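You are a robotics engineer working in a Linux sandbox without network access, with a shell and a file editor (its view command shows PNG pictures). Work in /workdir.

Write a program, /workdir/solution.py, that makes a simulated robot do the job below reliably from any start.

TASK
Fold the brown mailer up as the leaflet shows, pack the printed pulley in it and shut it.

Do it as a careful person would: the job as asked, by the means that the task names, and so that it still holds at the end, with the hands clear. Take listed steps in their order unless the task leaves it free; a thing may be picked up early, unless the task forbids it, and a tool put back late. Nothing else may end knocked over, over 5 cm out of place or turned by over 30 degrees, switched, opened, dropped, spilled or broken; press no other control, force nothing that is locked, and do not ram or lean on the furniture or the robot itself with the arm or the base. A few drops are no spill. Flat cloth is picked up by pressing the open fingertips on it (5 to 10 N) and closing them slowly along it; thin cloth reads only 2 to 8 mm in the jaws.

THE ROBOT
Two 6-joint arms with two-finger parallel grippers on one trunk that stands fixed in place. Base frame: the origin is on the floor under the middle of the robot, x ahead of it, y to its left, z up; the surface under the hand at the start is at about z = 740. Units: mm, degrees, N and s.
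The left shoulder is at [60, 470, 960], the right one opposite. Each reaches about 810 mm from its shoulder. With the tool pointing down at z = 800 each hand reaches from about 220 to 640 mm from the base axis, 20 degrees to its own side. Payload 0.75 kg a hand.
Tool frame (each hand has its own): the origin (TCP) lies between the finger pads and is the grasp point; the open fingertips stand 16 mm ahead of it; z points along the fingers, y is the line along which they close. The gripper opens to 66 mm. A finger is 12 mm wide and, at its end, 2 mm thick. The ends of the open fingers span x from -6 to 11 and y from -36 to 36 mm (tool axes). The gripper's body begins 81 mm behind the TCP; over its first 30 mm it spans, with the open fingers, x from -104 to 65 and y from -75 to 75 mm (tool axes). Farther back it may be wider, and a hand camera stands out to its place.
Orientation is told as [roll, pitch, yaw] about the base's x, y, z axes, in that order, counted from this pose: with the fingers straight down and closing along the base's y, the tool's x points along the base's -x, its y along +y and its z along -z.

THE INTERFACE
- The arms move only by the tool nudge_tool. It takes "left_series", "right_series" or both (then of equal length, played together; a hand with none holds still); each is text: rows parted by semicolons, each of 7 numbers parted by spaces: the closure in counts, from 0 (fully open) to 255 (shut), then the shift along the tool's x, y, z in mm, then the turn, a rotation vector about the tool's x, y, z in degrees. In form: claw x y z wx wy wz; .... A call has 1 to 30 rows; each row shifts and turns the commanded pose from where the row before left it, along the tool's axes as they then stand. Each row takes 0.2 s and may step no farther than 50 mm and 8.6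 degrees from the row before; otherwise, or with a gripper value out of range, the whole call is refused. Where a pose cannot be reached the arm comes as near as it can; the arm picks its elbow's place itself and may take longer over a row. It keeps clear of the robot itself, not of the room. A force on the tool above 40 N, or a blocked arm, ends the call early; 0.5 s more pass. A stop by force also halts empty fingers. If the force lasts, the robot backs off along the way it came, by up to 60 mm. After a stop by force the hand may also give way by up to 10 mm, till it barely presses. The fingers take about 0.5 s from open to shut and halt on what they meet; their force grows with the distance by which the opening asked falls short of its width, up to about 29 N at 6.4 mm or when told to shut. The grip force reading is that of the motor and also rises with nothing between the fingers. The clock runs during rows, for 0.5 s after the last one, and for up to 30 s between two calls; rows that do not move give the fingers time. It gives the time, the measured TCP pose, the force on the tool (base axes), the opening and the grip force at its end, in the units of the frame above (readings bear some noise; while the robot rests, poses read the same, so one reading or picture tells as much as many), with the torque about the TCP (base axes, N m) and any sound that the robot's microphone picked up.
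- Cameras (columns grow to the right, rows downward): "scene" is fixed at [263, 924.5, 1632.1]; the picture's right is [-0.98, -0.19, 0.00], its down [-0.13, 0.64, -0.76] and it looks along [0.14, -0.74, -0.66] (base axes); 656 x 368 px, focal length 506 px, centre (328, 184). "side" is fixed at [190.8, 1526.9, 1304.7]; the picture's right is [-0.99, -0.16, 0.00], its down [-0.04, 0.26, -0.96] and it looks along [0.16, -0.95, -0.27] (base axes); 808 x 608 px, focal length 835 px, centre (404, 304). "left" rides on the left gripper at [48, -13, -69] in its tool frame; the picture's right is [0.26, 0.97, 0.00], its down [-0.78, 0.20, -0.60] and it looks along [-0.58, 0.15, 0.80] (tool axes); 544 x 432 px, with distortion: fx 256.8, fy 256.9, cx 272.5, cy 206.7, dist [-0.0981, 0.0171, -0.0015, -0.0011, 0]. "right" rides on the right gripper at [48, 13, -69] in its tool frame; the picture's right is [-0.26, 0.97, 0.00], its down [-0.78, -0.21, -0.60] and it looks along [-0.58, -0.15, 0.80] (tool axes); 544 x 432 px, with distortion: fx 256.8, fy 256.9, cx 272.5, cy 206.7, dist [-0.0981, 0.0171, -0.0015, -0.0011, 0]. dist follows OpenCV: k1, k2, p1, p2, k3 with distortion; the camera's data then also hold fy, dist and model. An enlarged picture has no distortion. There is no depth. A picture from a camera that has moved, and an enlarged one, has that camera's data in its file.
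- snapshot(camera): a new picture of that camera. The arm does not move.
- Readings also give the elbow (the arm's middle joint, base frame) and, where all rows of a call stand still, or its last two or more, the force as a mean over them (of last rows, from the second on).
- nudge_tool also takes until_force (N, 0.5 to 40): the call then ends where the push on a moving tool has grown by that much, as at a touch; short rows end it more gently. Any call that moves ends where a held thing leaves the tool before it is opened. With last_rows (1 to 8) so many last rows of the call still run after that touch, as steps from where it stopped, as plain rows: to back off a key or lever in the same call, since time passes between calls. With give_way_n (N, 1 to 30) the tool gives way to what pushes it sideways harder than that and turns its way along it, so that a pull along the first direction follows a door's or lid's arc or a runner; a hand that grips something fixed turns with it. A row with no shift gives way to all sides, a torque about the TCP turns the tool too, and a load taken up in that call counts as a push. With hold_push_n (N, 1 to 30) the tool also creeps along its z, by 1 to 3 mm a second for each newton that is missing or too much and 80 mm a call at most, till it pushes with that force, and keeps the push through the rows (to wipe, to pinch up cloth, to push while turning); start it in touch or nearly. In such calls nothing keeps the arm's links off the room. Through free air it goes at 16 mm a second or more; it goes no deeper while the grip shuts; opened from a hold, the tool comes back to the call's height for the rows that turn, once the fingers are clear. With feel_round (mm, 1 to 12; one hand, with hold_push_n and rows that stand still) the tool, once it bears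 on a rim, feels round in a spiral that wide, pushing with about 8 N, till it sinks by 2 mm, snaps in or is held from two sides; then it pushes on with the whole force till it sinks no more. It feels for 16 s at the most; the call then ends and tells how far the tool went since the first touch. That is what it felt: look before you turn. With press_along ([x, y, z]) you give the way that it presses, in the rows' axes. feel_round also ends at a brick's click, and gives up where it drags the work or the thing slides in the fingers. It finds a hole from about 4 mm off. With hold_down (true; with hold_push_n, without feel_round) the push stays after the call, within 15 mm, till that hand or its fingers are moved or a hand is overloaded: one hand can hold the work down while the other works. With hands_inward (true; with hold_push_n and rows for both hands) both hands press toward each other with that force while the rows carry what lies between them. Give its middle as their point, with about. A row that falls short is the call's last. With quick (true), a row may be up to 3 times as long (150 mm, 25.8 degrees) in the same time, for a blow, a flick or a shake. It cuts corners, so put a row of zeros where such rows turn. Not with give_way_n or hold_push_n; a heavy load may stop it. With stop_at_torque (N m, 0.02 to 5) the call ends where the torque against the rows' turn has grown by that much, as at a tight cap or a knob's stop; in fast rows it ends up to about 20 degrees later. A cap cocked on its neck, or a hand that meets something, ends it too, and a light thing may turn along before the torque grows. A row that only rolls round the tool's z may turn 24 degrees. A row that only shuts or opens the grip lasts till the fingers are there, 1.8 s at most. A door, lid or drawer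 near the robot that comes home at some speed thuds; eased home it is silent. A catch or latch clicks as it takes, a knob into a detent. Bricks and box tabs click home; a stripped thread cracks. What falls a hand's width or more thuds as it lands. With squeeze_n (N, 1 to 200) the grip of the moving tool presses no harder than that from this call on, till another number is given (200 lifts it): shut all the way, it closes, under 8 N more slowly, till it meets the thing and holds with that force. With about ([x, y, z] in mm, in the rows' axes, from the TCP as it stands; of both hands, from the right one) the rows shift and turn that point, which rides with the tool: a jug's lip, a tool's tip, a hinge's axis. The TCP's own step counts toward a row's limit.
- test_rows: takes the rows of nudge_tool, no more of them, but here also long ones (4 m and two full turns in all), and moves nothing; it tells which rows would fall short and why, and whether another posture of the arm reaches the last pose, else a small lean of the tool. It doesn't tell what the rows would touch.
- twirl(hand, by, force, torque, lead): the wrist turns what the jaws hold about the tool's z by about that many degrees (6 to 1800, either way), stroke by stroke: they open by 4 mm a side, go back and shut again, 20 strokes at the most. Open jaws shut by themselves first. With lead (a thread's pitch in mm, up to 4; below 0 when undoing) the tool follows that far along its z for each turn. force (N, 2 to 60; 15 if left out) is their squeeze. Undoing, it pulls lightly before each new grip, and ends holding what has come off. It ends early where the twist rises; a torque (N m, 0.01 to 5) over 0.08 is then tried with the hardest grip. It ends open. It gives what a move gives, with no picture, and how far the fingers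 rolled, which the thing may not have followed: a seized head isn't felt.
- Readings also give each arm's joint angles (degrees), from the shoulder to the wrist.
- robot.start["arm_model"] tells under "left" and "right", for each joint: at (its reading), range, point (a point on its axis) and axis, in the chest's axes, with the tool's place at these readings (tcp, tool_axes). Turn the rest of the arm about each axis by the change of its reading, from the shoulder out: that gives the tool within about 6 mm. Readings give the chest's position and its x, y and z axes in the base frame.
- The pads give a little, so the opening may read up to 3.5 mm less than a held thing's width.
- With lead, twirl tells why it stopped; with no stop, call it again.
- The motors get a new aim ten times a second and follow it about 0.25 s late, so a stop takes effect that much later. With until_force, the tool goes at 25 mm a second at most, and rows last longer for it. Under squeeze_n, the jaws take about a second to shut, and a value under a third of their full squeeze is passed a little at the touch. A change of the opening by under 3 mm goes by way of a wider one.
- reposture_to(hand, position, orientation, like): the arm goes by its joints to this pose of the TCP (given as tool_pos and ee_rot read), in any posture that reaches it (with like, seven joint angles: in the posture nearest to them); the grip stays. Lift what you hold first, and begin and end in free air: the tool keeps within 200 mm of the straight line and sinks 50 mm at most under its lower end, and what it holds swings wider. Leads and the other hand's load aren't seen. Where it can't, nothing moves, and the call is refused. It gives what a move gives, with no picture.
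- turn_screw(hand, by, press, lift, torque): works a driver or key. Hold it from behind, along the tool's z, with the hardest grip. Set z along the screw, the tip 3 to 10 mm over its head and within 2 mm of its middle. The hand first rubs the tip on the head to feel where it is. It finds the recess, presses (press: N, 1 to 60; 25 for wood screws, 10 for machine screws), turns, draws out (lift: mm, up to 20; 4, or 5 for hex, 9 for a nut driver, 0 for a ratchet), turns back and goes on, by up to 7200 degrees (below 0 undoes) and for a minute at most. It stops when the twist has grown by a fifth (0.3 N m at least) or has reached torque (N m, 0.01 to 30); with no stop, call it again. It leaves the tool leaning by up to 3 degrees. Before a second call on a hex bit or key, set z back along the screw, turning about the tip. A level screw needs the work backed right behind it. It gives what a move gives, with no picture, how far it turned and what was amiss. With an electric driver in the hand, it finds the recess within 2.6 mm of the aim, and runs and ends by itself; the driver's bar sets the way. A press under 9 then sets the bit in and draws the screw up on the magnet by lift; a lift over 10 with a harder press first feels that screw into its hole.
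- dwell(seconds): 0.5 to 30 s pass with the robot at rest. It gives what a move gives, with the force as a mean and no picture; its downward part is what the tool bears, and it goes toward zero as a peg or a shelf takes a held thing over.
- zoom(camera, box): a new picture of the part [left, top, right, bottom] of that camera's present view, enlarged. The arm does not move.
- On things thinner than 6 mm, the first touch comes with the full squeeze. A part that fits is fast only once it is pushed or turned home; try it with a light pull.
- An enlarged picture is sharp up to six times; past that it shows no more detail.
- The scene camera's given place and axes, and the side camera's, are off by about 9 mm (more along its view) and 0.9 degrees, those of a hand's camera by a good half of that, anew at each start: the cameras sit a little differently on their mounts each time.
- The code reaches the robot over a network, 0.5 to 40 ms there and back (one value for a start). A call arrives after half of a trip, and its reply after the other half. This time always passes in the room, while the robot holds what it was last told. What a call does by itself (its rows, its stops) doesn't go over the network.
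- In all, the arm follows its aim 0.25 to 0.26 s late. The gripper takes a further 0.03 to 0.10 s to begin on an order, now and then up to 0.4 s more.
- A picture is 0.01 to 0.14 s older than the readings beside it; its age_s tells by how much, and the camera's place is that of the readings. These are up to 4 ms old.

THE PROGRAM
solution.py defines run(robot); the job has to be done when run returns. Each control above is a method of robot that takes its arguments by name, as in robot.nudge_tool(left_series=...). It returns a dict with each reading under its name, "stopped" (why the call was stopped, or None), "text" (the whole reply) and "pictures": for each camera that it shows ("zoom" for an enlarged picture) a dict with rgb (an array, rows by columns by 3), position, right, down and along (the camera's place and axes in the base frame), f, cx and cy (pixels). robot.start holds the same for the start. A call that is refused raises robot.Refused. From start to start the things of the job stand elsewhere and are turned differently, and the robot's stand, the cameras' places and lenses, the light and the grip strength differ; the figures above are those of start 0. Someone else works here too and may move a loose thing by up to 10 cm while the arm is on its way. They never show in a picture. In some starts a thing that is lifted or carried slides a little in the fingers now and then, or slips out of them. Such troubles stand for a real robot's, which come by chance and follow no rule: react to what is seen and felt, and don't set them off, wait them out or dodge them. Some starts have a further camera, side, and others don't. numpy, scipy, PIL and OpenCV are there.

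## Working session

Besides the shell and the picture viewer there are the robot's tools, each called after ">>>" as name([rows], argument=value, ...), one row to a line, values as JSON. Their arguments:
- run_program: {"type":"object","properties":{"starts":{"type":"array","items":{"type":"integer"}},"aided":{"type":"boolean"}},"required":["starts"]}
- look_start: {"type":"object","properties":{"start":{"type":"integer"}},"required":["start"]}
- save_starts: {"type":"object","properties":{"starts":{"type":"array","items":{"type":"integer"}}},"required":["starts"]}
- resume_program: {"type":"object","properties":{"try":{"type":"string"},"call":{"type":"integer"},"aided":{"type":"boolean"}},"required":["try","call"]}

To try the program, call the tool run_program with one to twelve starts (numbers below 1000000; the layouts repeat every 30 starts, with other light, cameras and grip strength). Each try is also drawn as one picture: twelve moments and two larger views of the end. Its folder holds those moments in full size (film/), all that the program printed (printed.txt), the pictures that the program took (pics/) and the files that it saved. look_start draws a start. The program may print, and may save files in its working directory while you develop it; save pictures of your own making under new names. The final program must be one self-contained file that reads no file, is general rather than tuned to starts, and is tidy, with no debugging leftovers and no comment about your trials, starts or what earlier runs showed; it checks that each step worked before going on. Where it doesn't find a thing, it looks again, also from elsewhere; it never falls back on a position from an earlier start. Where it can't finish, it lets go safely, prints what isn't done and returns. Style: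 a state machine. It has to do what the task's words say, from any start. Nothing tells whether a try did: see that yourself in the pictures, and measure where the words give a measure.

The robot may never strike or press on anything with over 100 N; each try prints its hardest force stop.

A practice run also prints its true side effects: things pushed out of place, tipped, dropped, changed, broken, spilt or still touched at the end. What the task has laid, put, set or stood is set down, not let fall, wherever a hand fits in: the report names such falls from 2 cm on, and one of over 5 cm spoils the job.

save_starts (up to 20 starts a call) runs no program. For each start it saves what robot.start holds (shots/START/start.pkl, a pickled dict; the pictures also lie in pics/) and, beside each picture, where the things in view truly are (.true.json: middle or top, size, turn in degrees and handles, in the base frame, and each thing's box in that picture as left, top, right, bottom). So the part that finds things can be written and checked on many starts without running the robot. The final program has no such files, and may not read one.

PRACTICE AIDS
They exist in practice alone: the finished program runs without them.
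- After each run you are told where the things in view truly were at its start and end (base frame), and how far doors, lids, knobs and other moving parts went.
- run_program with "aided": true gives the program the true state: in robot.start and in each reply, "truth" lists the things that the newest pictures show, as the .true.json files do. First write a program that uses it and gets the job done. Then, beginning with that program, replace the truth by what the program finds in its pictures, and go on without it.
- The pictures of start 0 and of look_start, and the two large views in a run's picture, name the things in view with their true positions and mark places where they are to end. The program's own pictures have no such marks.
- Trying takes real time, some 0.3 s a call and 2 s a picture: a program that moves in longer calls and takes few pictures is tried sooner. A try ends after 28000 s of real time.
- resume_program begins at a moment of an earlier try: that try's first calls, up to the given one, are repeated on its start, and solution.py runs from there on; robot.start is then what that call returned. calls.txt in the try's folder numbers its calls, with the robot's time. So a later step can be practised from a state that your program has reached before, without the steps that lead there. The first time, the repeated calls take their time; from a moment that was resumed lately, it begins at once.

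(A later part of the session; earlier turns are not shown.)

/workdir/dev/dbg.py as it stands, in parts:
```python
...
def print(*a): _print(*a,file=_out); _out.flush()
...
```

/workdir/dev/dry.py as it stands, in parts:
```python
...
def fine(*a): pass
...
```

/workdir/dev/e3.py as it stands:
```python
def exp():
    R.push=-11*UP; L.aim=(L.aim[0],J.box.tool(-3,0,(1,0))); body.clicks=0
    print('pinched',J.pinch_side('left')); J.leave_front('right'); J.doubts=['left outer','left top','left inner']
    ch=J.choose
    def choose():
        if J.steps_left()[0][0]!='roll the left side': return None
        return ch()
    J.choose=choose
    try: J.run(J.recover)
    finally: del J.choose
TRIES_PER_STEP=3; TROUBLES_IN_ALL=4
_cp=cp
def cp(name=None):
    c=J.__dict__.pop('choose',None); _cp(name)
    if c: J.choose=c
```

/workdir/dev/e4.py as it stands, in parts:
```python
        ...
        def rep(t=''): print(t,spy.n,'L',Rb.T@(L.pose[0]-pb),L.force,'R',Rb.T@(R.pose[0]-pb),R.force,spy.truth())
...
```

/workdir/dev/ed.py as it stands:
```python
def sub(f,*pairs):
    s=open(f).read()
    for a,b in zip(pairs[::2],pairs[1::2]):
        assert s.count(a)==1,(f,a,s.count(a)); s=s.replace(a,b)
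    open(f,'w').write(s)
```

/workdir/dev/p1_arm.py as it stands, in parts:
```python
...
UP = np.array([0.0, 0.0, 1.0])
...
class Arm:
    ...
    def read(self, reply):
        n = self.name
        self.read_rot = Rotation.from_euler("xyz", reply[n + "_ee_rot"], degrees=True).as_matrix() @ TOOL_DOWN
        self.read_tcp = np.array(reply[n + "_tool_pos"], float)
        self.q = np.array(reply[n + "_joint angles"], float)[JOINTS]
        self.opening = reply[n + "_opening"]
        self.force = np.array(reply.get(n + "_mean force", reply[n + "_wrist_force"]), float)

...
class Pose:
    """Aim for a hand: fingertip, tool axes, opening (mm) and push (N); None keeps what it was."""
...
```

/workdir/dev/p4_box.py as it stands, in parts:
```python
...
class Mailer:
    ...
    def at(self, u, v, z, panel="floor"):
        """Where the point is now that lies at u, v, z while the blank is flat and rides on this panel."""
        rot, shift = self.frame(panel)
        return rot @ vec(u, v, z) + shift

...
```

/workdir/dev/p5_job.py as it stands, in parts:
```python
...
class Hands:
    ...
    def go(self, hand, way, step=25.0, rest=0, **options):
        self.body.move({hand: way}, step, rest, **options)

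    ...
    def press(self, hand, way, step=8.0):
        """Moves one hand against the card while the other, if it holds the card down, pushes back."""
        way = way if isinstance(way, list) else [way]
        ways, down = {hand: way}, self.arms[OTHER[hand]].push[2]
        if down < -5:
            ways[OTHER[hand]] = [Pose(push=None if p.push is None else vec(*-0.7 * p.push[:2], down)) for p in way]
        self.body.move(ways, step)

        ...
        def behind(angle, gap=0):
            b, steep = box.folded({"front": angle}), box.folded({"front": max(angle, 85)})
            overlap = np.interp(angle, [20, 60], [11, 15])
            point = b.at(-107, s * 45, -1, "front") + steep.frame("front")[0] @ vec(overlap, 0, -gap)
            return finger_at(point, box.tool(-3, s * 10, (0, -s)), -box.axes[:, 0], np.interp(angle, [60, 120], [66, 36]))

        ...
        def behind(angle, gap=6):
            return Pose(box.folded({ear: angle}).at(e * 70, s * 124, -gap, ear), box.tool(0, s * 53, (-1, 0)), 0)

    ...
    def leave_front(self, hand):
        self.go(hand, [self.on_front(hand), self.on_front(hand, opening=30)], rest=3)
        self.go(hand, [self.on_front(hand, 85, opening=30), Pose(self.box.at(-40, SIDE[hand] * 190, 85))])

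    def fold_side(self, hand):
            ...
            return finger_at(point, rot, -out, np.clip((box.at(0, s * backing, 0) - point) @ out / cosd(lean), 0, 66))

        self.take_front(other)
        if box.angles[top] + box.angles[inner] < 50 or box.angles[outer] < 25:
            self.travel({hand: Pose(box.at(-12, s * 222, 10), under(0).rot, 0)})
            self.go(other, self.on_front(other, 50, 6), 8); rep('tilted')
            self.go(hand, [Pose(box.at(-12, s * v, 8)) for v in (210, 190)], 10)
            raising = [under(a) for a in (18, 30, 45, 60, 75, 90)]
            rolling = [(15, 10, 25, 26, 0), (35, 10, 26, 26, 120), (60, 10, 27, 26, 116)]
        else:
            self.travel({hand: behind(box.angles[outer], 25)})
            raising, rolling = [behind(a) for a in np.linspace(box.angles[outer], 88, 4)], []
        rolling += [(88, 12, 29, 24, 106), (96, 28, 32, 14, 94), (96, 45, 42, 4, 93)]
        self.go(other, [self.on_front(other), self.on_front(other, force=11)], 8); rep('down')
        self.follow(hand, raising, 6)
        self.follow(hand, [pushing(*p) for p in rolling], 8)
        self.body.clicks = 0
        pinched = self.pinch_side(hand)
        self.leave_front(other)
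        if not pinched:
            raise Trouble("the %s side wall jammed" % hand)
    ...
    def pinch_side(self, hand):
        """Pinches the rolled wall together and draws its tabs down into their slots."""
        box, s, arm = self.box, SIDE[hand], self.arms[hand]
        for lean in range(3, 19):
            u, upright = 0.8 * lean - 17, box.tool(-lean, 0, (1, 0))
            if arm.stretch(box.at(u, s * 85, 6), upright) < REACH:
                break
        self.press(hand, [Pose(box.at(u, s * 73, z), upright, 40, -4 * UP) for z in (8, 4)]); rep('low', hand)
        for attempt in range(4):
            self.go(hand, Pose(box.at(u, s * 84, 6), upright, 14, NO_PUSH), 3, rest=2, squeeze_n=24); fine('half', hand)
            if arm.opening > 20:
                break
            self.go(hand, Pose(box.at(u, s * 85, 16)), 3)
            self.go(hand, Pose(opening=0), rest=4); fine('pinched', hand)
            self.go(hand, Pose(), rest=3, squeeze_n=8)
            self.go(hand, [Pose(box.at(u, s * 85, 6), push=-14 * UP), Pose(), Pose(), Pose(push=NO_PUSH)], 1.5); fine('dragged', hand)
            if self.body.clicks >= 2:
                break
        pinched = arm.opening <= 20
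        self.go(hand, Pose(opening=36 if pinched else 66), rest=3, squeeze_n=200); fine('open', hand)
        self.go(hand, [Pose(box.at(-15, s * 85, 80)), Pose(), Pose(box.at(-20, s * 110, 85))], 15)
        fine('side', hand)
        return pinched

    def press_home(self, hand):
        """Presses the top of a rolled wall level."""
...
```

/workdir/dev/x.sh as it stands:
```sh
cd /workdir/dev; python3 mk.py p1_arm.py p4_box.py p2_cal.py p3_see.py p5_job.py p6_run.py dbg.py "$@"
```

>>> resume_program(try="050_start40", call=244, aided=true)

```text
start 40: the program ran to its end; ended at 757 s after 125 calls; force stops 0; side effects: none; picture: runs/052_start40/film.png
truly, at the start (base frame, mm): brown mailer middle [298.0, 44.0, 741.0], turned -87.0 degrees; printed pulley middle [494.0, 281.0, 756.0], turned 41.0 degrees; brown mailer inside top [302.0, 45.0, 743.0], turned -87.0 degrees; brown mailer front wall middle [218.0, 40.0, 741.0], turned to -0.0 degrees (shut 90.0, open 0.0); brown mailer right outer wall middle [305.0, -71.0, 741.0], turned to -0.0 degrees (shut 90.0, open 0.0); brown mailer right front ear middle [226.0, -69.0, 741.0], turned to -0.0 degrees (shut 90.0, open 0.0); brown mailer back wall middle [379.0, 49.0, 741.0], turned to -0.0 degrees (shut 90.0, open 0.0); brown mailer right wall top middle [307.0, -100.0, 741.0], turned to 0.0 degrees (shut 90.0, open 0.0); brown mailer right back ear middle [384.0, -59.0, 741.0], turned to 0.0 degrees (shut 90.0, open 0.0); brown mailer right inner wall middle [309.0, -130.0, 741.0], turned to 0.0 degrees (shut 90.0, open 0.0); order tray middle [494.0, 281.0, 745.0], turned 41.0 degrees; brown mailer left outer wall middle [292.0, 159.0, 741.0], turned to -0.0 degrees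 (shut 90.0, open 0.0); brown mailer left front ear middle [213.0, 148.0, 741.0], turned to -0.0 degrees (shut 90.0, open 0.0); brown mailer left back ear middle [371.0, 157.0, 741.0], turned to 0.0 degrees (shut 90.0, open 0.0); brown mailer lid middle [458.0, 54.0, 741.0], turned to -0.0 degrees (shut 90.0, open 0.0); brown mailer left wall top middle [290.0, 189.0, 741.0], turned to 0.0 degrees (shut 90.0, open 0.0)
truly, at the end (base frame, mm): brown mailer middle [357.0, -17.0, 741.0], turned -93.0 degrees; printed pulley middle [494.0, 281.0, 756.0], turned 41.0 degrees; brown mailer inside top [361.0, -18.0, 743.0], turned -93.0 degrees; brown mailer left lid wing middle [427.0, 75.0, 847.0], turned to 0.9 degrees (shut 90.0, open 0.0); brown mailer left inner wall middle [363.0, 96.0, 809.0], turned to 71.9 degrees (shut 90.0, open 0.0); brown mailer right lid wing middle [417.0, -117.0, 847.0], turned to 0.7 degrees (shut 90.0, open 0.0); brown mailer tuck flap middle [428.0, -21.0, 921.0], turned to -0.0 degrees (shut 90.0, open 0.0); brown mailer left wall top middle [364.0, 107.0, 785.0], turned to -0.5 degrees (shut 90.0, open 0.0); brown mailer right front ear middle [320.0, -102.0, 768.0], turned to 85.6 degrees (shut 90.0, open 0.0); brown mailer left front ear middle [329.0, 71.0, 768.0], turned to 86.8 degrees (shut 90.0, open 0.0); brown mailer lid middle [422.0, -21.0, 846.0], turned to 3.6 degrees (shut 90.0, open 0.0); brown mailer left outer wall middle [363.0, 88.0, 762.0], turned to 49.7 degrees (shut 90.0, open 0.0); brown mailer left back ear middle [396.0, 69.0, 770.0], turned to 82.9 degrees (shut 90.0, open 0.0); brown mailer right back ear middle [387.0, -107.0, 770.0], turned to 81.2 degrees (shut 90.0, open 0.0); brown mailer right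 inner wall middle [348.0, -191.0, 743.0], turned to 0.8 degrees (shut 90.0, open 0.0); brown mailer right wall top middle [350.0, -162.0, 742.0], turned to 0.9 degrees (shut 90.0, open 0.0)
truly, parts that move: brown mailer front wall turns from 90 (shut) to 0 (open) degrees: -0 at the start, -0 to 91.8 on the way, 85.5 at the end; brown mailer right outer wall turns from 90 (shut) to 0 (open) degrees: -0 at the start, -0 to 3.2 on the way, 0.4 at the end; brown mailer right front ear turns from 90 (shut) to 0 (open) degrees: -0 at the start, -0 to 85.8 on the way, 85.6 at the end; brown mailer back wall turns from 90 (shut) to 0 (open) degrees: -0 at the start, -0 to 92.5 on the way, 82.3 at the end; brown mailer right wall top turns from 90 (shut) to 0 (open) degrees: 0 at the start, -0.9 to 1.1 on the way, 0.9 at the end; brown mailer right back ear turns from 90 (shut) to 0 (open) degrees: 0 at the start, 0 to 81.4 on the way, 81.2 at the end; brown mailer right inner wall turns from 90 (shut) to 0 (open) degrees: 0 at the start, 0 to 0.9 on the way, 0.8 at the end; brown mailer left outer wall turns from 90 (shut) to 0 (open) degrees: -0 at the start, -0 to 90.5 on the way, 49.7 at the end
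```

```bash
cd /workdir; grep -v 'heard:' runs/052_start40/out.txt | cut -c1-130 | head -60
```

```text
   low #245 L [-17 75 4] lag [2.1 -1.7 0.4] box 359,-13,-2 t0 F=90 B=86 lfe=89 rfe=86 lbe=89 rbe=81 lo=85 lt=56 li=84
   half #246 [-18 80 3] o 28.5 Fz -0 [88.7, 35.0, 119.6] [358.0, -12.0, 742.0]
   open #247 [-15 86 4] o 66.0 Fz -3 [58.3, 45.9, 61.5] [358.0, -12.0, 741.0]
   side #248 [-21 110 82] o 66.0 Fz -2 [49.9, 45.9, 61.3] [358.0, -12.0, 741.0]
pinched False
LOOK #260 0.99 (367 -20 -2) F=85 B=86 lfe=82 rfe=85 lbe=85 rbe=85 lo=49 lt=53 li=53 | err [1.0 -0.4 -0.1] 
LOOK #263 0.98 (368 -20 -2) lo=48 lt=54 li=53 | err [1.5 -0.4 -0.2] 
STEP roll the left side
   grip 1.8 #271 R [-52 -46 33] lag [-1.5 -0.6 -0.7] box 361,-14,-3 t0 B=85 lid=4 lfe=87 lbe=83 lo=50 li=61
   down #273 L [-14 111 45] lag [-1.4 -1.4 -1.8] R [-53 -48 33] lag [-0.9 0.7 -1.0] box 360,-16,-3 t0 lo=47 li=65
   f[0.6 -0.9 -2.0] #274 L [-16 87 44] lag [1.3 0.8 -0.6] lo=50 lt=53 li=62
   f[0.7 -1.1 -1.1] #275 L [-16 82 47] lag [0.9 -1.0 1.8] lo=56
   f[0.8 -1.7 -1.0] #276 L [-15 75 51] lag [-0.3 -1.6 0.7] lbe=85 lo=67
   f[0.8 -1.9 -1.6] #277 L [-14 65 54] lag [-1.1 -0.6 -0.9] lfe=89 lbe=88 lo=81
   f[0.5 -1.6 -2.1] #278 L [-14 78 42] lag [-1.5 0.9 -1.5] box 359,-16,-3 t0 lbe=84 lo=62
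   f[0.9 -2.4 -6] #279 L [-13 73 39] lag [-2.1 0.9 -6] box 359,-18,-3 t0 lbe=104 lo=73 lt=-12 li=127
   f[1.4 -2.6 -14] #280 L [-13 67 36] lag [-2.3 6 -15] B=92 lbe=126 lo=84 lt=-16 li=131
   low #281 L [-9 66 35] lag [-6 7 -31] box 361,-19,-4 t0 lt=-10 li=126
   half #282 [-15 72 18] o 43.8 Fz 3 [79.5, 1.8, 120.6] [357.0, -16.0, 742.0]
   open #283 [-11 82 14] o 66.0 Fz 1 [58.1, 4.4, 71.5] [357.0, -17.0, 741.0]
   side #284 [-20 110 85] o 66.0 Fz -2 [49.5, 5.7, 71.1] [357.0, -17.0, 741.0]
Trouble: the left side wall jammed
LOOK #296 0.98 (367 -23 -3) lo=46 lt=26 li=57 | err [0.8 0.1 0.4] lt=26!6
LOOK #299 0.97 (367 -23 -3) lo=46 lt=21 li=61 | err [1.0 0.1 0.4] 
STEP roll the left side
   grip 1.8 #306 R [-53 -47 32] lag [-1.3 0.4 0.2] box 360,-17,-3 t0 B=87 lfe=87 lbe=84 lo=49 li=71
   down #308 L [-16 113 44] lag [1.0 -2.6 -1.7] R [-52 -48 32] lag [-1.7 1.5 -0.3] box 360,-18,-3 t0 lt=6
   f[1.4 -1.7 -3] #309 L [-16 87 44] lag [0.7 1.7 -2.1] 
   f[1.5 -2.2 -3] #310 L [-15 83 47] lag [-0.5 -1.3 0.3] box 359,-19,-3 t0 lo=55
   f[1.2 -2.4 -3] #311 L [-13 75 51] lag [-1.6 -1.5 0.5] lbe=86 lo=66
   f[0.9 -2.2 -2.8] #312 L [-14 65 53] lag [-1.2 -0.3 0.3] lfe=89 lbe=88 lo=81
STOP stopped in row 3 (left hand): the held thing left the tool; 
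   f[0.6 -1.4 -1.4] #314 L [-16 78 39] lag [0.7 1.1 1.6] box 358,-17,-3 t0 lbe=85 lo=61 lt=8
   f[0.8 -2.3 -3] #315 L [-13 76 35] lag [-1.8 -2.0 -2.0] box 359,-18,-4 t0 B=85 lbe=87 lo=73 lt=-16 li=98
   f[0.7 -2.3 -9] #316 L [-11 69 32] lag [-4 4 -11] lbe=89 lo=86 lt=-31 li=109
   low #317 L [-11 70 8] lag [-4 3 -4] lo=84 lt=-6 li=116
   half #318 [-13 79 5] o 42.9 Fz -0 [75.4, 3.4, 116.7] [358.0, -15.0, 742.0]
   open #319 [-13 82 6] o 66.0 Fz -4 [62.2, 3.4, 72.5] [358.0, -15.0, 742.0]
   side #320 [-20 108 84] o 66.0 Fz -2 [49.8, 3.4, 71.8] [358.0, -15.0, 742.0]
Trouble: the left side wall jammed
LOOK #332 0.96 (368 -20 -3) lo=46 lt=20 li=61 | err [0.8 -0.6 -0.0] 
STEP roll the left side
   grip 1.8 #338 R [-53 -46 33] lag [-1.2 -1.4 -1.0] box 360,-14,-3 t0 lfe=87 lbe=83 lo=50 li=72
   down #340 L [-14 113 42] lag [-0.9 -2.2 0.2] R [-53 -45 33] lag [-0.6 -1.5 -0.7] lt=3
   f[0.1 -0.5 -1.2] #341 L [-15 87 44] lag [-0.3 1.5 -1.9] 
   f[0.1 -0.6 -0.3] #342 L [-15 83 46] lag [0.3 -0.9 1.6] lo=57
   f[0.4 -1.0 -0.9] #343 L [-16 74 52] lag [0.5 -0.3 -0.6] lbe=86 lo=71
   f[0.5 -1.3 -1.4] #344 L [-15 65 54] lag [-0.3 -0.4 -0.6] lfe=89 lbe=88 lo=84
STOP stopped in row 3 (left hand): the held thing left the tool; 
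   f[0.5 -0.8 -2.2] #346 L [-15 77 42] lag [0.0 2.0 -1.7] box 359,-16,-3 t0 B=83 lfe=87 lbe=84 lo=63 lt=-6
   f[0.2 -1.0 -2.6] #347 L [-13 75 34] lag [-1.7 -0.7 -0.8] box 358,-17,-3 t0 lbe=87 lo=76 lt=-10 li=69
   f[-0.3 -0.5 -3] #348 L [-13 72 23] lag [-2.3 1.3 -2.0] lfe=89 lo=81 lt=-2 li=66
   low #349 L [-12 74 4] lag [-2.4 -1.4 0.4] lo=79 lt=1
   half #350 [-15 83 4] o 31.5 Fz -5 [73.8, -2.7, 72.4] [358.0, -17.0, 743.0]
   open #351 [-13 84 7] o 65.7 Fz -3 [56.6, -0.6, 72.4] [358.0, -17.0, 742.0]
   side #352 [-20 107 86] o 65.7 Fz -2 [49.7, -0.5, 71.9] [358.0, -17.0, 742.0]
Trouble: the left side wall jammed
LOOK #364 0.97 (366 -23 -3) lo=47 lt=12 li=65 | err [1.2 -0.3 -0.1] 
STEP roll the left side
Not done: roll the left side, roll the right side, fold the right wing, fold the left wing, pack the pulley, fold the flap, shut t
```

```bash
cd /workdir/dev; python3 - <<'E'
from ed import sub
sub('p5_job.py','''(60, 10, 27, 26, 116)]
''','''(60, 10, 27, 26, 116), (88, 12, 29, 24, 106)]
''','''            raising, rolling = [behind(a) for a in np.linspace(box.angles[outer], 88, 4)], []
        rolling += [(88, 12, 29, 24, 106), (96''','''            raising = [behind(a) for a in np.linspace(box.angles[outer], 92, 4)]
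            rolling = [(88, 12, 29, 20, 92)]
        rolling += [(96''',
'''        self.press(hand, [Pose(box.at(u, s * 73, z), upright, 40, -4 * UP) for z in (8, 4)]); rep('low', hand)
''','''        self.press(hand, Pose(box.at(u, s * 73, 9), upright, 40, -2 * UP)); rep('low', hand)
''',
'''            if arm.opening > 20:
                break
''','''            if arm.opening > 20:
                # The wall's edge has caught on the pad: take it nearer the fingertip and follow it down.
                for v, z, opening in ((66, 8, 56), (66, 22, 56), (72, 18, 44), (76, 13, 36), (80, 9, 28)):
                    self.go(hand, Pose(box.at(u, s * v, z), opening=opening), 5, rest=1); fine('again', hand)
                continue
''')
s=open('e3.py').read()
s=s.replace("    print('pinched'","    pr=J.press; J.press=lambda *a: None\n    print('pinched'").replace("J.leave_front('right');","del J.press; J.leave_front('right'); J.press_home('left'); return;")
open('e4.py','w').write(s)
E
sh x.sh e4.py ../runs/050_start40/cp_244.pkl
```

```text
resume at call 244
```

>>> resume_program(try="050_start40", call=244, aided=true)

```text
start 40: the program ran to its end; ended at 576 s after 39 calls; force stops 0; side effects: none; picture: runs/053_start40/film.png
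truly, at the start (base frame, mm): brown mailer middle [298.0, 44.0, 741.0], turned -87.0 degrees; printed pulley middle [494.0, 281.0, 756.0], turned 41.0 degrees; brown mailer inside top [302.0, 45.0, 743.0], turned -87.0 degrees; brown mailer front wall middle [218.0, 40.0, 741.0], turned to -0.0 degrees (shut 90.0, open 0.0); brown mailer right outer wall middle [305.0, -71.0, 741.0], turned to -0.0 degrees (shut 90.0, open 0.0); brown mailer right front ear middle [226.0, -69.0, 741.0], turned to -0.0 degrees (shut 90.0, open 0.0); brown mailer back wall middle [379.0, 49.0, 741.0], turned to -0.0 degrees (shut 90.0, open 0.0); brown mailer right wall top middle [307.0, -100.0, 741.0], turned to 0.0 degrees (shut 90.0, open 0.0); brown mailer right back ear middle [384.0, -59.0, 741.0], turned to 0.0 degrees (shut 90.0, open 0.0); brown mailer right inner wall middle [309.0, -130.0, 741.0], turned to 0.0 degrees (shut 90.0, open 0.0); order tray middle [494.0, 281.0, 745.0], turned 41.0 degrees; brown mailer left outer wall middle [292.0, 159.0, 741.0], turned to -0.0 degrees (shut 90.0, open 0.0); brown mailer left front ear middle [213.0, 148.0, 741.0], turned to -0.0 degrees (shut 90.0, open 0.0); brown mailer left back ear middle [371.0, 157.0, 741.0], turned to 0.0 degrees (shut 90.0, open 0.0); brown mailer lid middle [458.0, 54.0, 741.0], turned to -0.0 degrees (shut 90.0, open 0.0); brown mailer left wall top middle [290.0, 189.0, 741.0], turned to 0.0 degrees (shut 90.0, open 0.0)
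truly, at the end (base frame, mm): brown mailer middle [376.0, -13.0, 741.0], turned -102.0 degrees; printed pulley middle [494.0, 281.0, 756.0], turned 41.0 degrees; brown mailer inside top [380.0, -14.0, 743.0], turned -102.0 degrees; brown mailer left front ear middle [362.0, 78.0, 769.0], turned to 86.8 degrees (shut 90.0, open 0.0); brown mailer left inner wall middle [398.0, 92.0, 801.0], turned to 67.6 degrees (shut 90.0, open 0.0); brown mailer left wall top middle [403.0, 111.0, 782.0], turned to 31.1 degrees (shut 90.0, open 0.0); brown mailer right inner wall middle [340.0, -183.0, 743.0], turned to 0.8 degrees (shut 90.0, open 0.0); brown mailer left outer wall middle [398.0, 92.0, 760.0], turned to 44.2 degrees (shut 90.0, open 0.0); brown mailer right wall top middle [346.0, -155.0, 742.0], turned to 1.0 degrees (shut 90.0, open 0.0); brown mailer front wall middle [321.0, -1.0, 768.0], turned to 85.3 degrees (shut 90.0, open 0.0); brown mailer left back ear middle [427.0, 66.0, 769.0], turned to 82.9 degrees (shut 90.0, open 0.0); brown mailer right outer wall middle [352.0, -125.0, 742.0], turned to 0.6 degrees (shut 90.0, open 0.0); brown mailer left lid wing middle [454.0, 69.0, 848.0], turned to 1.3 degrees (shut 90.0, open 0.0); brown mailer right lid wing middle [415.0, -120.0, 848.0], turned to 0.7 degrees (shut 90.0, open 0.0); brown mailer right front ear middle [326.0, -91.0, 769.0], turned to 85.7 degrees (shut 90.0, open 0.0); brown mailer right back ear middle [390.0, -106.0, 769.0], turned to 81.3 degrees (shut 90.0, open 0.0)
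truly, parts that move: brown mailer front wall turns from 90 (shut) to 0 (open) degrees: -0 at the start, -0 to 92.2 on the way, 85.3 at the end; brown mailer right outer wall turns from 90 (shut) to 0 (open) degrees: -0 at the start, -0 to 0.9 on the way, 0.6 at the end; brown mailer right front ear turns from 90 (shut) to 0 (open) degrees: -0 at the start, -0 to 85.7 on the way, 85.7 at the end; brown mailer back wall turns from 90 (shut) to 0 (open) degrees: -0 at the start, -0 to 86.3 on the way, 84.5 at the end; brown mailer right wall top turns from 90 (shut) to 0 (open) degrees: 0 at the start, 0 to 1.1 on the way, 1 at the end; brown mailer right back ear turns from 90 (shut) to 0 (open) degrees: 0 at the start, 0 to 81.4 on the way, 81.3 at the end; brown mailer right inner wall turns from 90 (shut) to 0 (open) degrees: 0 at the start, 0 to 0.8 on the way, 0.8 at the end; brown mailer left outer wall turns from 90 (shut) to 0 (open) degrees: -0 at the start, -0 to 88.3 on the way, 44.2 at the end
```

```bash
cd /workdir; grep -v 'heard:' runs/053_start40/out.txt | cut -c1-130 | head -60
```

```text
   low #244 L [-20 79 3] lag [0.0 0.0 0.0] box 359,-13,-2 t0 F=90 B=86 lid=4 rfe=86 rbe=81 lo=88 lt=38 li=115
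   half #245 [-21 80 4] o 29.7 Fz -1 [88.3, 36.0, 117.3] [359.0, -12.0, 742.0]
   again #246 [-13 68 9] o 56.1 Fz 2 [83.0, 49.4, 62.1] [359.0, -13.0, 741.0]
   again #247 [-13 69 18] o 55.8 Fz -4 [85.2, 49.4, 62.0] [359.0, -13.0, 744.0]
   again #248 [-11 76 17] o 45.6 Fz 0 [79.8, 14.5, 107.8] [360.0, -14.0, 743.0]
   again #249 [-10 78 16] o 44.1 Fz 1 [79.1, 6.7, 117.0] [360.0, -14.0, 742.0]
   again #250 [-10 78 16] o 43.8 Fz 3 [79.1, 6.2, 117.4] [360.0, -14.0, 741.0]
   half #251 [-9 77 16] o 43.5 Fz 3 [79.4, 4.6, 119.0] [360.0, -13.0, 741.0]
   again #252 [-13 68 9] o 55.8 Fz 1 [83.0, 23.6, 67.9] [360.0, -13.0, 741.0]
   again #253 [-13 67 20] o 55.8 Fz -4 [85.9, 23.8, 67.7] [360.0, -14.0, 743.0]
   again #254 [-11 76 18] o 46.5 Fz 1 [79.6, 5.1, 96.5] [360.0, -14.0, 742.0]
   again #255 [-10 79 17] o 46.2 Fz 3 [75.9, 7.0, 97.9] [360.0, -14.0, 741.0]
   again #256 [-10 82 17] o 46.2 Fz 6 [73.7, 9.0, 97.9] [360.0, -14.0, 741.0]
   half #257 [-9 86 13] o 45.9 Fz 5 [68.8, 14.0, 99.9] [360.0, -14.0, 741.0]
   again #258 [-11 68 10] o 56.1 Fz 1 [82.5, 23.0, 67.8] [360.0, -14.0, 741.0]
   again #259 [-13 68 19] o 56.1 Fz -4 [83.4, 23.2, 67.6] [360.0, -14.0, 742.0]
   again #260 [-12 76 19] o 46.5 Fz -0 [79.7, 4.5, 94.6] [360.0, -14.0, 742.0]
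   again #261 [-12 77 19] o 46.2 Fz 5 [78.3, 4.5, 96.0] [360.0, -14.0, 741.0]
   again #262 [-12 80 18] o 46.2 Fz 5 [75.4, 7.0, 96.2] [360.0, -14.0, 741.0]
   half #263 [-11 85 14] o 45.9 Fz 8 [69.2, 13.5, 97.5] [360.0, -14.0, 741.0]
   again #264 [-12 68 10] o 56.1 Fz 1 [82.6, 21.7, 67.8] [360.0, -14.0, 741.0]
   again #265 [-13 67 19] o 56.1 Fz -5 [84.8, 21.8, 67.6] [360.0, -15.0, 742.0]
   again #266 [-12 76 19] o 46.2 Fz -0 [79.6, 4.0, 94.5] [361.0, -15.0, 742.0]
   again #267 [-11 78 18] o 46.2 Fz 4 [77.0, 5.6, 95.6] [361.0, -15.0, 741.0]
   again #268 [-11 82 17] o 46.2 Fz 7 [73.3, 9.1, 95.7] [361.0, -15.0, 741.0]
   open #269 [-10 81 17] o 66.0 Fz 2 [62.8, 21.2, 67.8] [361.0, -15.0, 741.0]
   side #270 [-21 111 84] o 66.0 Fz -1 [49.7, 23.0, 67.4] [361.0, -15.0, 742.0]
pinched False
   home #280 [-13 83 58] o 0.0 Fz 20 [45.9, 36.8, 85.5] [377.0, -14.0, 742.0]
   rim #281 [-45 110 82] o 0.0 Fz -1 [44.2, 31.1, 67.6] [376.0, -13.0, 741.0]
```

```bash
cd /workdir/dev; wc -l *.py; cat x.sh; cat p6_run.py
```

```text
    13 a1.py
    18 a2.py
    35 a3.py
    29 a4.py
    50 a5.py
    39 a6.py
    13 adv.py
    11 an.py
    10 c5.py
    93 dbg.py
    89 dry.py
     3 e.py
    24 e1.py
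    15 e10.py
    14 e2.py
    15 e3.py
    16 e4.py
    21 e5.py
    15 e6.py
    14 e7.py
    17 e8.py
    18 e9.py
     9 e_full.py
     8 e_rest.py
     5 ed.py
    17 lg.py
    80 lib0.py
    25 lk.py
    18 lt.py
     7 mk.py
    11 multi.py
    10 off.py
   330 p1_arm.py
   120 p2_cal.py
    65 p3_flat.py
   256 p3_see.py
   134 p4_box.py
   485 p5_job.py
   241 p6_run.py
    10 rm.py
    21 t.py
    14 t2.py
     8 t3.py
    15 t4.py
     8 v1.py
    19 v2.py
    49 vis0.py
     7 wp.py
  2544 total
cd /workdir/dev; python3 mk.py p1_arm.py p4_box.py p2_cal.py p3_see.py p5_job.py p6_run.py dbg.py "$@"


# ---------------------------------------------------------------- the state machine

# Hand poses for learning the arms' errors: ahead, aside and above the blank (mm); lean, pitch, yaw.
CALIBRATION_POSES = ((0, 110, 180, 15, 0, 0), (60, 100, 110, 35, 15, 50), (-20, 110, 80, 10, -10, 90),
                     (0, 70, 60, 45, 0, 70), (60, 100, 50, 25, 15, 0), (-10, 120, 60, 15, 10, -50),
                     (40, 100, 70, 20, 0, 170))
TRIES_PER_STEP, TROUBLES_IN_ALL = 6, 25


class Job(Hands):
    """Each state is a method that returns the next one; run goes from state to state."""

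    def __init__(self, robot):
        super().__init__(Body(robot))
        self.robot = robot
        self.fixed = [camera for camera in ("scene", "side") if camera in robot.start["pictures"]]
        self.places = self.pulley = self.step = None
        self.views, self.groups, self.doubts = [], [], []
        self.tries, self.done = Counter(), set()

    def run(self, state):
        troubles = 0
        while state:
            try:
                state = state()
            except (Trouble, self.robot.Refused) as trouble:
                print("Trouble:", trouble)
                troubles += 1
                state = None if state == self.give_up else self.recover if troubles < TROUBLES_IN_ALL else self.give_up

    # ---- seeing

    def snap(self, camera):
        view = View(self.robot.snapshot(camera=camera)["pictures"][camera])
        if camera in HANDS:
            arm = self.arms[camera]
            if arm.mount_share < 0.85 and self.box is None:
                nominal = arm.read_rot.T @ (view.pos - arm.read_tcp), arm.read_rot.T @ view.rot
                mount, share = fit_mount(nominal, view, arm.opening); note('mount', share)
                if share >= arm.mount_share:
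                    arm.mount, arm.mount_share = mount, share
            view.hand, view.q = camera, arm.q.copy()
            view.pos, view.rot = arm.camera_pose(arm.q)
        keep(self, camera, view)
        return view

    def calibration_poses(self):
        middle = vec(np.clip(self.box.place[0], 330, 380), np.clip(self.box.place[1], -70, 40), TABLE_Z)
        return [{h: Pose(middle + vec(u, s * v, z),
                         turn([-s * lean, 0, 0]) @ turn([0, -pitch, 0]) @ turn([0, 0, -s * yaw]) @ TOOL_DOWN, 66)
                 for h, s in SIDE.items()} for u, v, z, lean, pitch, yaw in CALIBRATION_POSES]

    def look_poses(self, u=0, v=0):
        box = Mailer(min(self.places, key=lambda place: abs(place[1] - self.box.place[1])))
        return {h: Pose(box.at(u - 55, v + s * 165, HIGH), box.tool(-2, s * 15, (-0.4, s * 0.9)), 66)
                for h, s in SIDE.items()}

    def calibrate(self, poses):
        """Learns the errors of the arms' readings from how the hand cameras see the flat blank."""
        place, sightings = self.box.place.copy(), []
        groups, known = self.groups + [(place, sightings)], {h: self.arms[h].errors for h in HANDS}
        for goals in poses:
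            self.travel(goals, 0)
            for view in map(self.snap, HANDS):
                self.views.append(view)
                match = match_outline(view, place) if self.groups or len(sightings) > 3 else None
                match = match or match_outline(view, find_blank(view, place[2] + np.arange(-12, 13, 3))[0])
                if match:
                    sightings.append((view, match))
            misfit = fit_arm_errors(self.arms, groups) if sightings else np.inf; note('cal', place.round(1).tolist(), round(misfit, 2))
            if misfit > 1.3:
                break
        if misfit > 1.3 or len(sightings) < 1.4 * len(poses):
            for hand in HANDS:
                self.arms[hand].learn(known[hand])
            raise Trouble("the views of the mailer do not agree")
        self.box = Mailer(place)

    def search_pulley(self):
        """Looks for the pulley with the fixed cameras, then with the hands from several places."""
        for x, y in ((0, 0), (430, 270), (330, 300), (440, 130), (280, 150)):
            if x:
                self.travel(self.overview_poses(x, 0, y))
            for camera in HANDS if x else self.fixed:
                seen = find_pulley(self.snap(camera))
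                if seen is not None:
                    return seen
        raise Trouble("the pulley is not to be seen")

    @staticmethod
    def overview_poses(x, y, apart):
        return {h: Pose(vec(x, y + s * apart, TABLE_Z + 260), turn([-s * 12, 0, 0]) @ TOOL_DOWN, 66)
                for h, s in SIDE.items()}

    # ---- steps that need the cameras or leave no mark on the mailer

    def learn_work_place(self):
        self.calibrate([self.calibration_poses()[3], self.look_poses()])
        self.done.add("learnt")

    def straighten_walls(self, hand):
        self.right_walls(hand)
        self.done.add("straight")

    def fetch_pulley(self):
        pulley, self.pulley = self.pulley, None
        if pulley is None:
            pulley = self.search_pulley()
        hand = "left" if self.box.local(pulley)[1] > -30 else "right"
        for distance in (120, 50, 50, 50):
            self.travel({hand: self.before_pulley(hand, pulley, distance)}, 0)
            seen = find_pulley(self.snap(hand)); note('pulley', seen)
            if seen is None:
                break
            moved, pulley = np.linalg.norm(seen - pulley), seen
            if distance == 50 and moved < 6:
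                return self.pack(hand, pulley)
        raise Trouble("the pulley is not where it was")

    def is_rolled(self, hand):
        """Whether this side wall is seen to stand rolled in; if its tabs did not click, after a second try."""
        outer, top, inner = (self.box.angles[hand + part] for part in (" outer", " top", " inner"))
        if hand in self.latched:
            return outer > 80 and top + inner > 140
        return outer > 85 and top + inner > 165 and self.tries["roll the %s side" % hand] > 1

    def locked_creases(self):
        """The creases that the rolled side walls keep at right angles."""
        return [h + part for h in filter(self.is_rolled, HANDS)
                for part in (" front ear", " back ear", " outer", " top", " inner")]

    def steps_left(self):
        """The steps that are not done yet, in order: name, the creases they fold, method, arguments."""
        a, done = self.box.angles, self.done
        closer = closer_hand(self.places[0])
        rolled = {h: self.is_rolled(h) for h in HANDS}
        closing = self.tries["shut the lid"] > 0 and a["lid"] > 25
        winged = {h: a[h + " wing"] > 84 or closing for h in HANDS}
        work = self.places[1] if winged[closer] else self.places[0]
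        lead, off = leading_hand(work), np.linalg.norm((self.box.place - work) * vec(1, 0.7, 3))
        leeway = 9 + 2 * self.tries["move the mailer within reach"] if a["front"] < 8 else 36
        shut = a["lid"] + a["back"] > 173 and a["flap"] > 78
        steps = [
            (off < leeway or closing, "move the mailer within reach", [], self.move_mailer, work),
            ("learnt" in done, "look the mailer over", [], self.learn_work_place),
            (a["front"] > 13, "raise the front wall", ["front", lead + " front ear"], self.raise_front, lead),
            (a["front"] > 70, "fold the front wall", ["front"], self.fold_front, lead),
            (a["back"] > 70, "fold the back wall", ["back", "lid", "floor", lead + " back ear"], self.fold_back, closer, lead)]
        for h in HANDS[::-1]:
            ears = [h + " back ear", h + " front ear"]
            steps += [(min(map(a.get, ears)) > EAR_IN or rolled[h], "fold the %s ears" % h, ears, self.fold_ears, h)]
        steps += [("straight" in done or any(rolled.values()), "straighten the walls", [], self.straighten_walls, lead)]
        steps += [(rolled[h], "roll the %s side" % h, [h + " outer", h + " top", h + " inner"],
                   self.fold_side, h) for h in HANDS]
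        steps += [(winged[h], "fold the %s wing" % h, [h + " wing"], self.fold_wing, h) for h in (closer, OTHER[closer])]
        steps += [("packed" in done, "pack the pulley", [], self.fetch_pulley),
                  (a["flap"] > 40, "fold the flap", ["flap"], self.fold_flap, lead),
                  (shut, "shut the lid", ["lid", "flap"], self.tuck_in, lead)]
        return [step for finished, *step in steps if not finished]

    # ---- states

    def begin(self):
        for hand in HANDS:
            self.body.reposture(hand, [330, SIDE[hand] * 230, 980])
        return self.look if self.places else self.survey

    def survey(self):
        """Finds the flat blank."""
        for x, y in ((330, -20), (400, -120), (400, 80)):
            self.travel(self.overview_poses(x, y, 130))
            self.views = [self.snap(camera) for camera in self.fixed + list(HANDS)]
            place, score = max((find_blank(view, range(-180, 180, 6)) for view in self.views), key=lambda f: f[1])
            if score > 0.55:
                self.box = Mailer(place)
                return self.plan
        raise Trouble("the flat mailer is not to be seen")

    def plan(self):
        """Learns the arms' errors and picks the place on the table to work at."""
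        self.calibrate(self.calibration_poses())
        close = [view for view in self.views if view.hand]
        for view in close:
            view.pos, view.rot = self.arms[view.hand].camera_pose(view.q)
        self.pulley = next((p for p in map(find_pulley, close + self.views) if p is not None), None)
        if self.pulley is None:
            self.pulley = self.search_pulley()
        room = room_on_table(close, self.box.place); dump('room', room)
        first = first_work_place(room, self.pulley)
        self.places = [first, last_work_place(room, first)]; note('work', self.places, self.pulley)
        return self.choose

    def choose(self):
        left = self.steps_left()
        if not left:
            print("The mailer is folded and shut, with the pulley in it.")
            return None
        name, self.doubts, *self.step = left[0]
        self.tries[name] += 1; note('STEP', name)
        return self.act if self.tries[name] <= TRIES_PER_STEP else self.give_up

    def act(self):
        method, *arguments = self.step
        method(*arguments)
        return self.look

    def look(self):
        """Sees where the mailer lies now, how it is folded and whether the pulley is in it."""
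        views = []
        for u, v in ((0, 0), (-25, 50), (-25, -50)):
            self.travel(self.look_poses(u, v))
            views = views[-2:] + [self.snap(hand) for hand in HANDS]
            box, share = find_mailer(views, self.box, self.doubts, self.locked_creases()); looked(self, box, share)
            as_expected = all(abs(box.angles[name] - self.box.angles[name]) < 20 for name in self.doubts)
            if share > 0.8 and (as_expected or len(views) > 2):
                break
        else:
            raise Trouble("the mailer is not to be seen")
        self.box = box
        self.box = box.folded({"floor": 0, **dict.fromkeys(self.locked_creases(), 90)})
        if box.angles["lid"] < 25:
            places = [box.local(p) for p in map(find_pulley, views) if p is not None]
            packed = any(abs(u) < 40 and abs(v) < 70 for u, v, _ in places)
            self.done = self.done | {"packed"} if packed else self.done - {"packed"}
        cp()
        return self.choose

    def recover(self):
        self.let_go()
        return self.begin

    def give_up(self):
        print("Not done:", ", ".join(step[0] for step in self.steps_left()) if self.places else "all of the job")
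        self.let_go()


def run(robot):
    job = Job(robot)
    job.run(job.begin)
```

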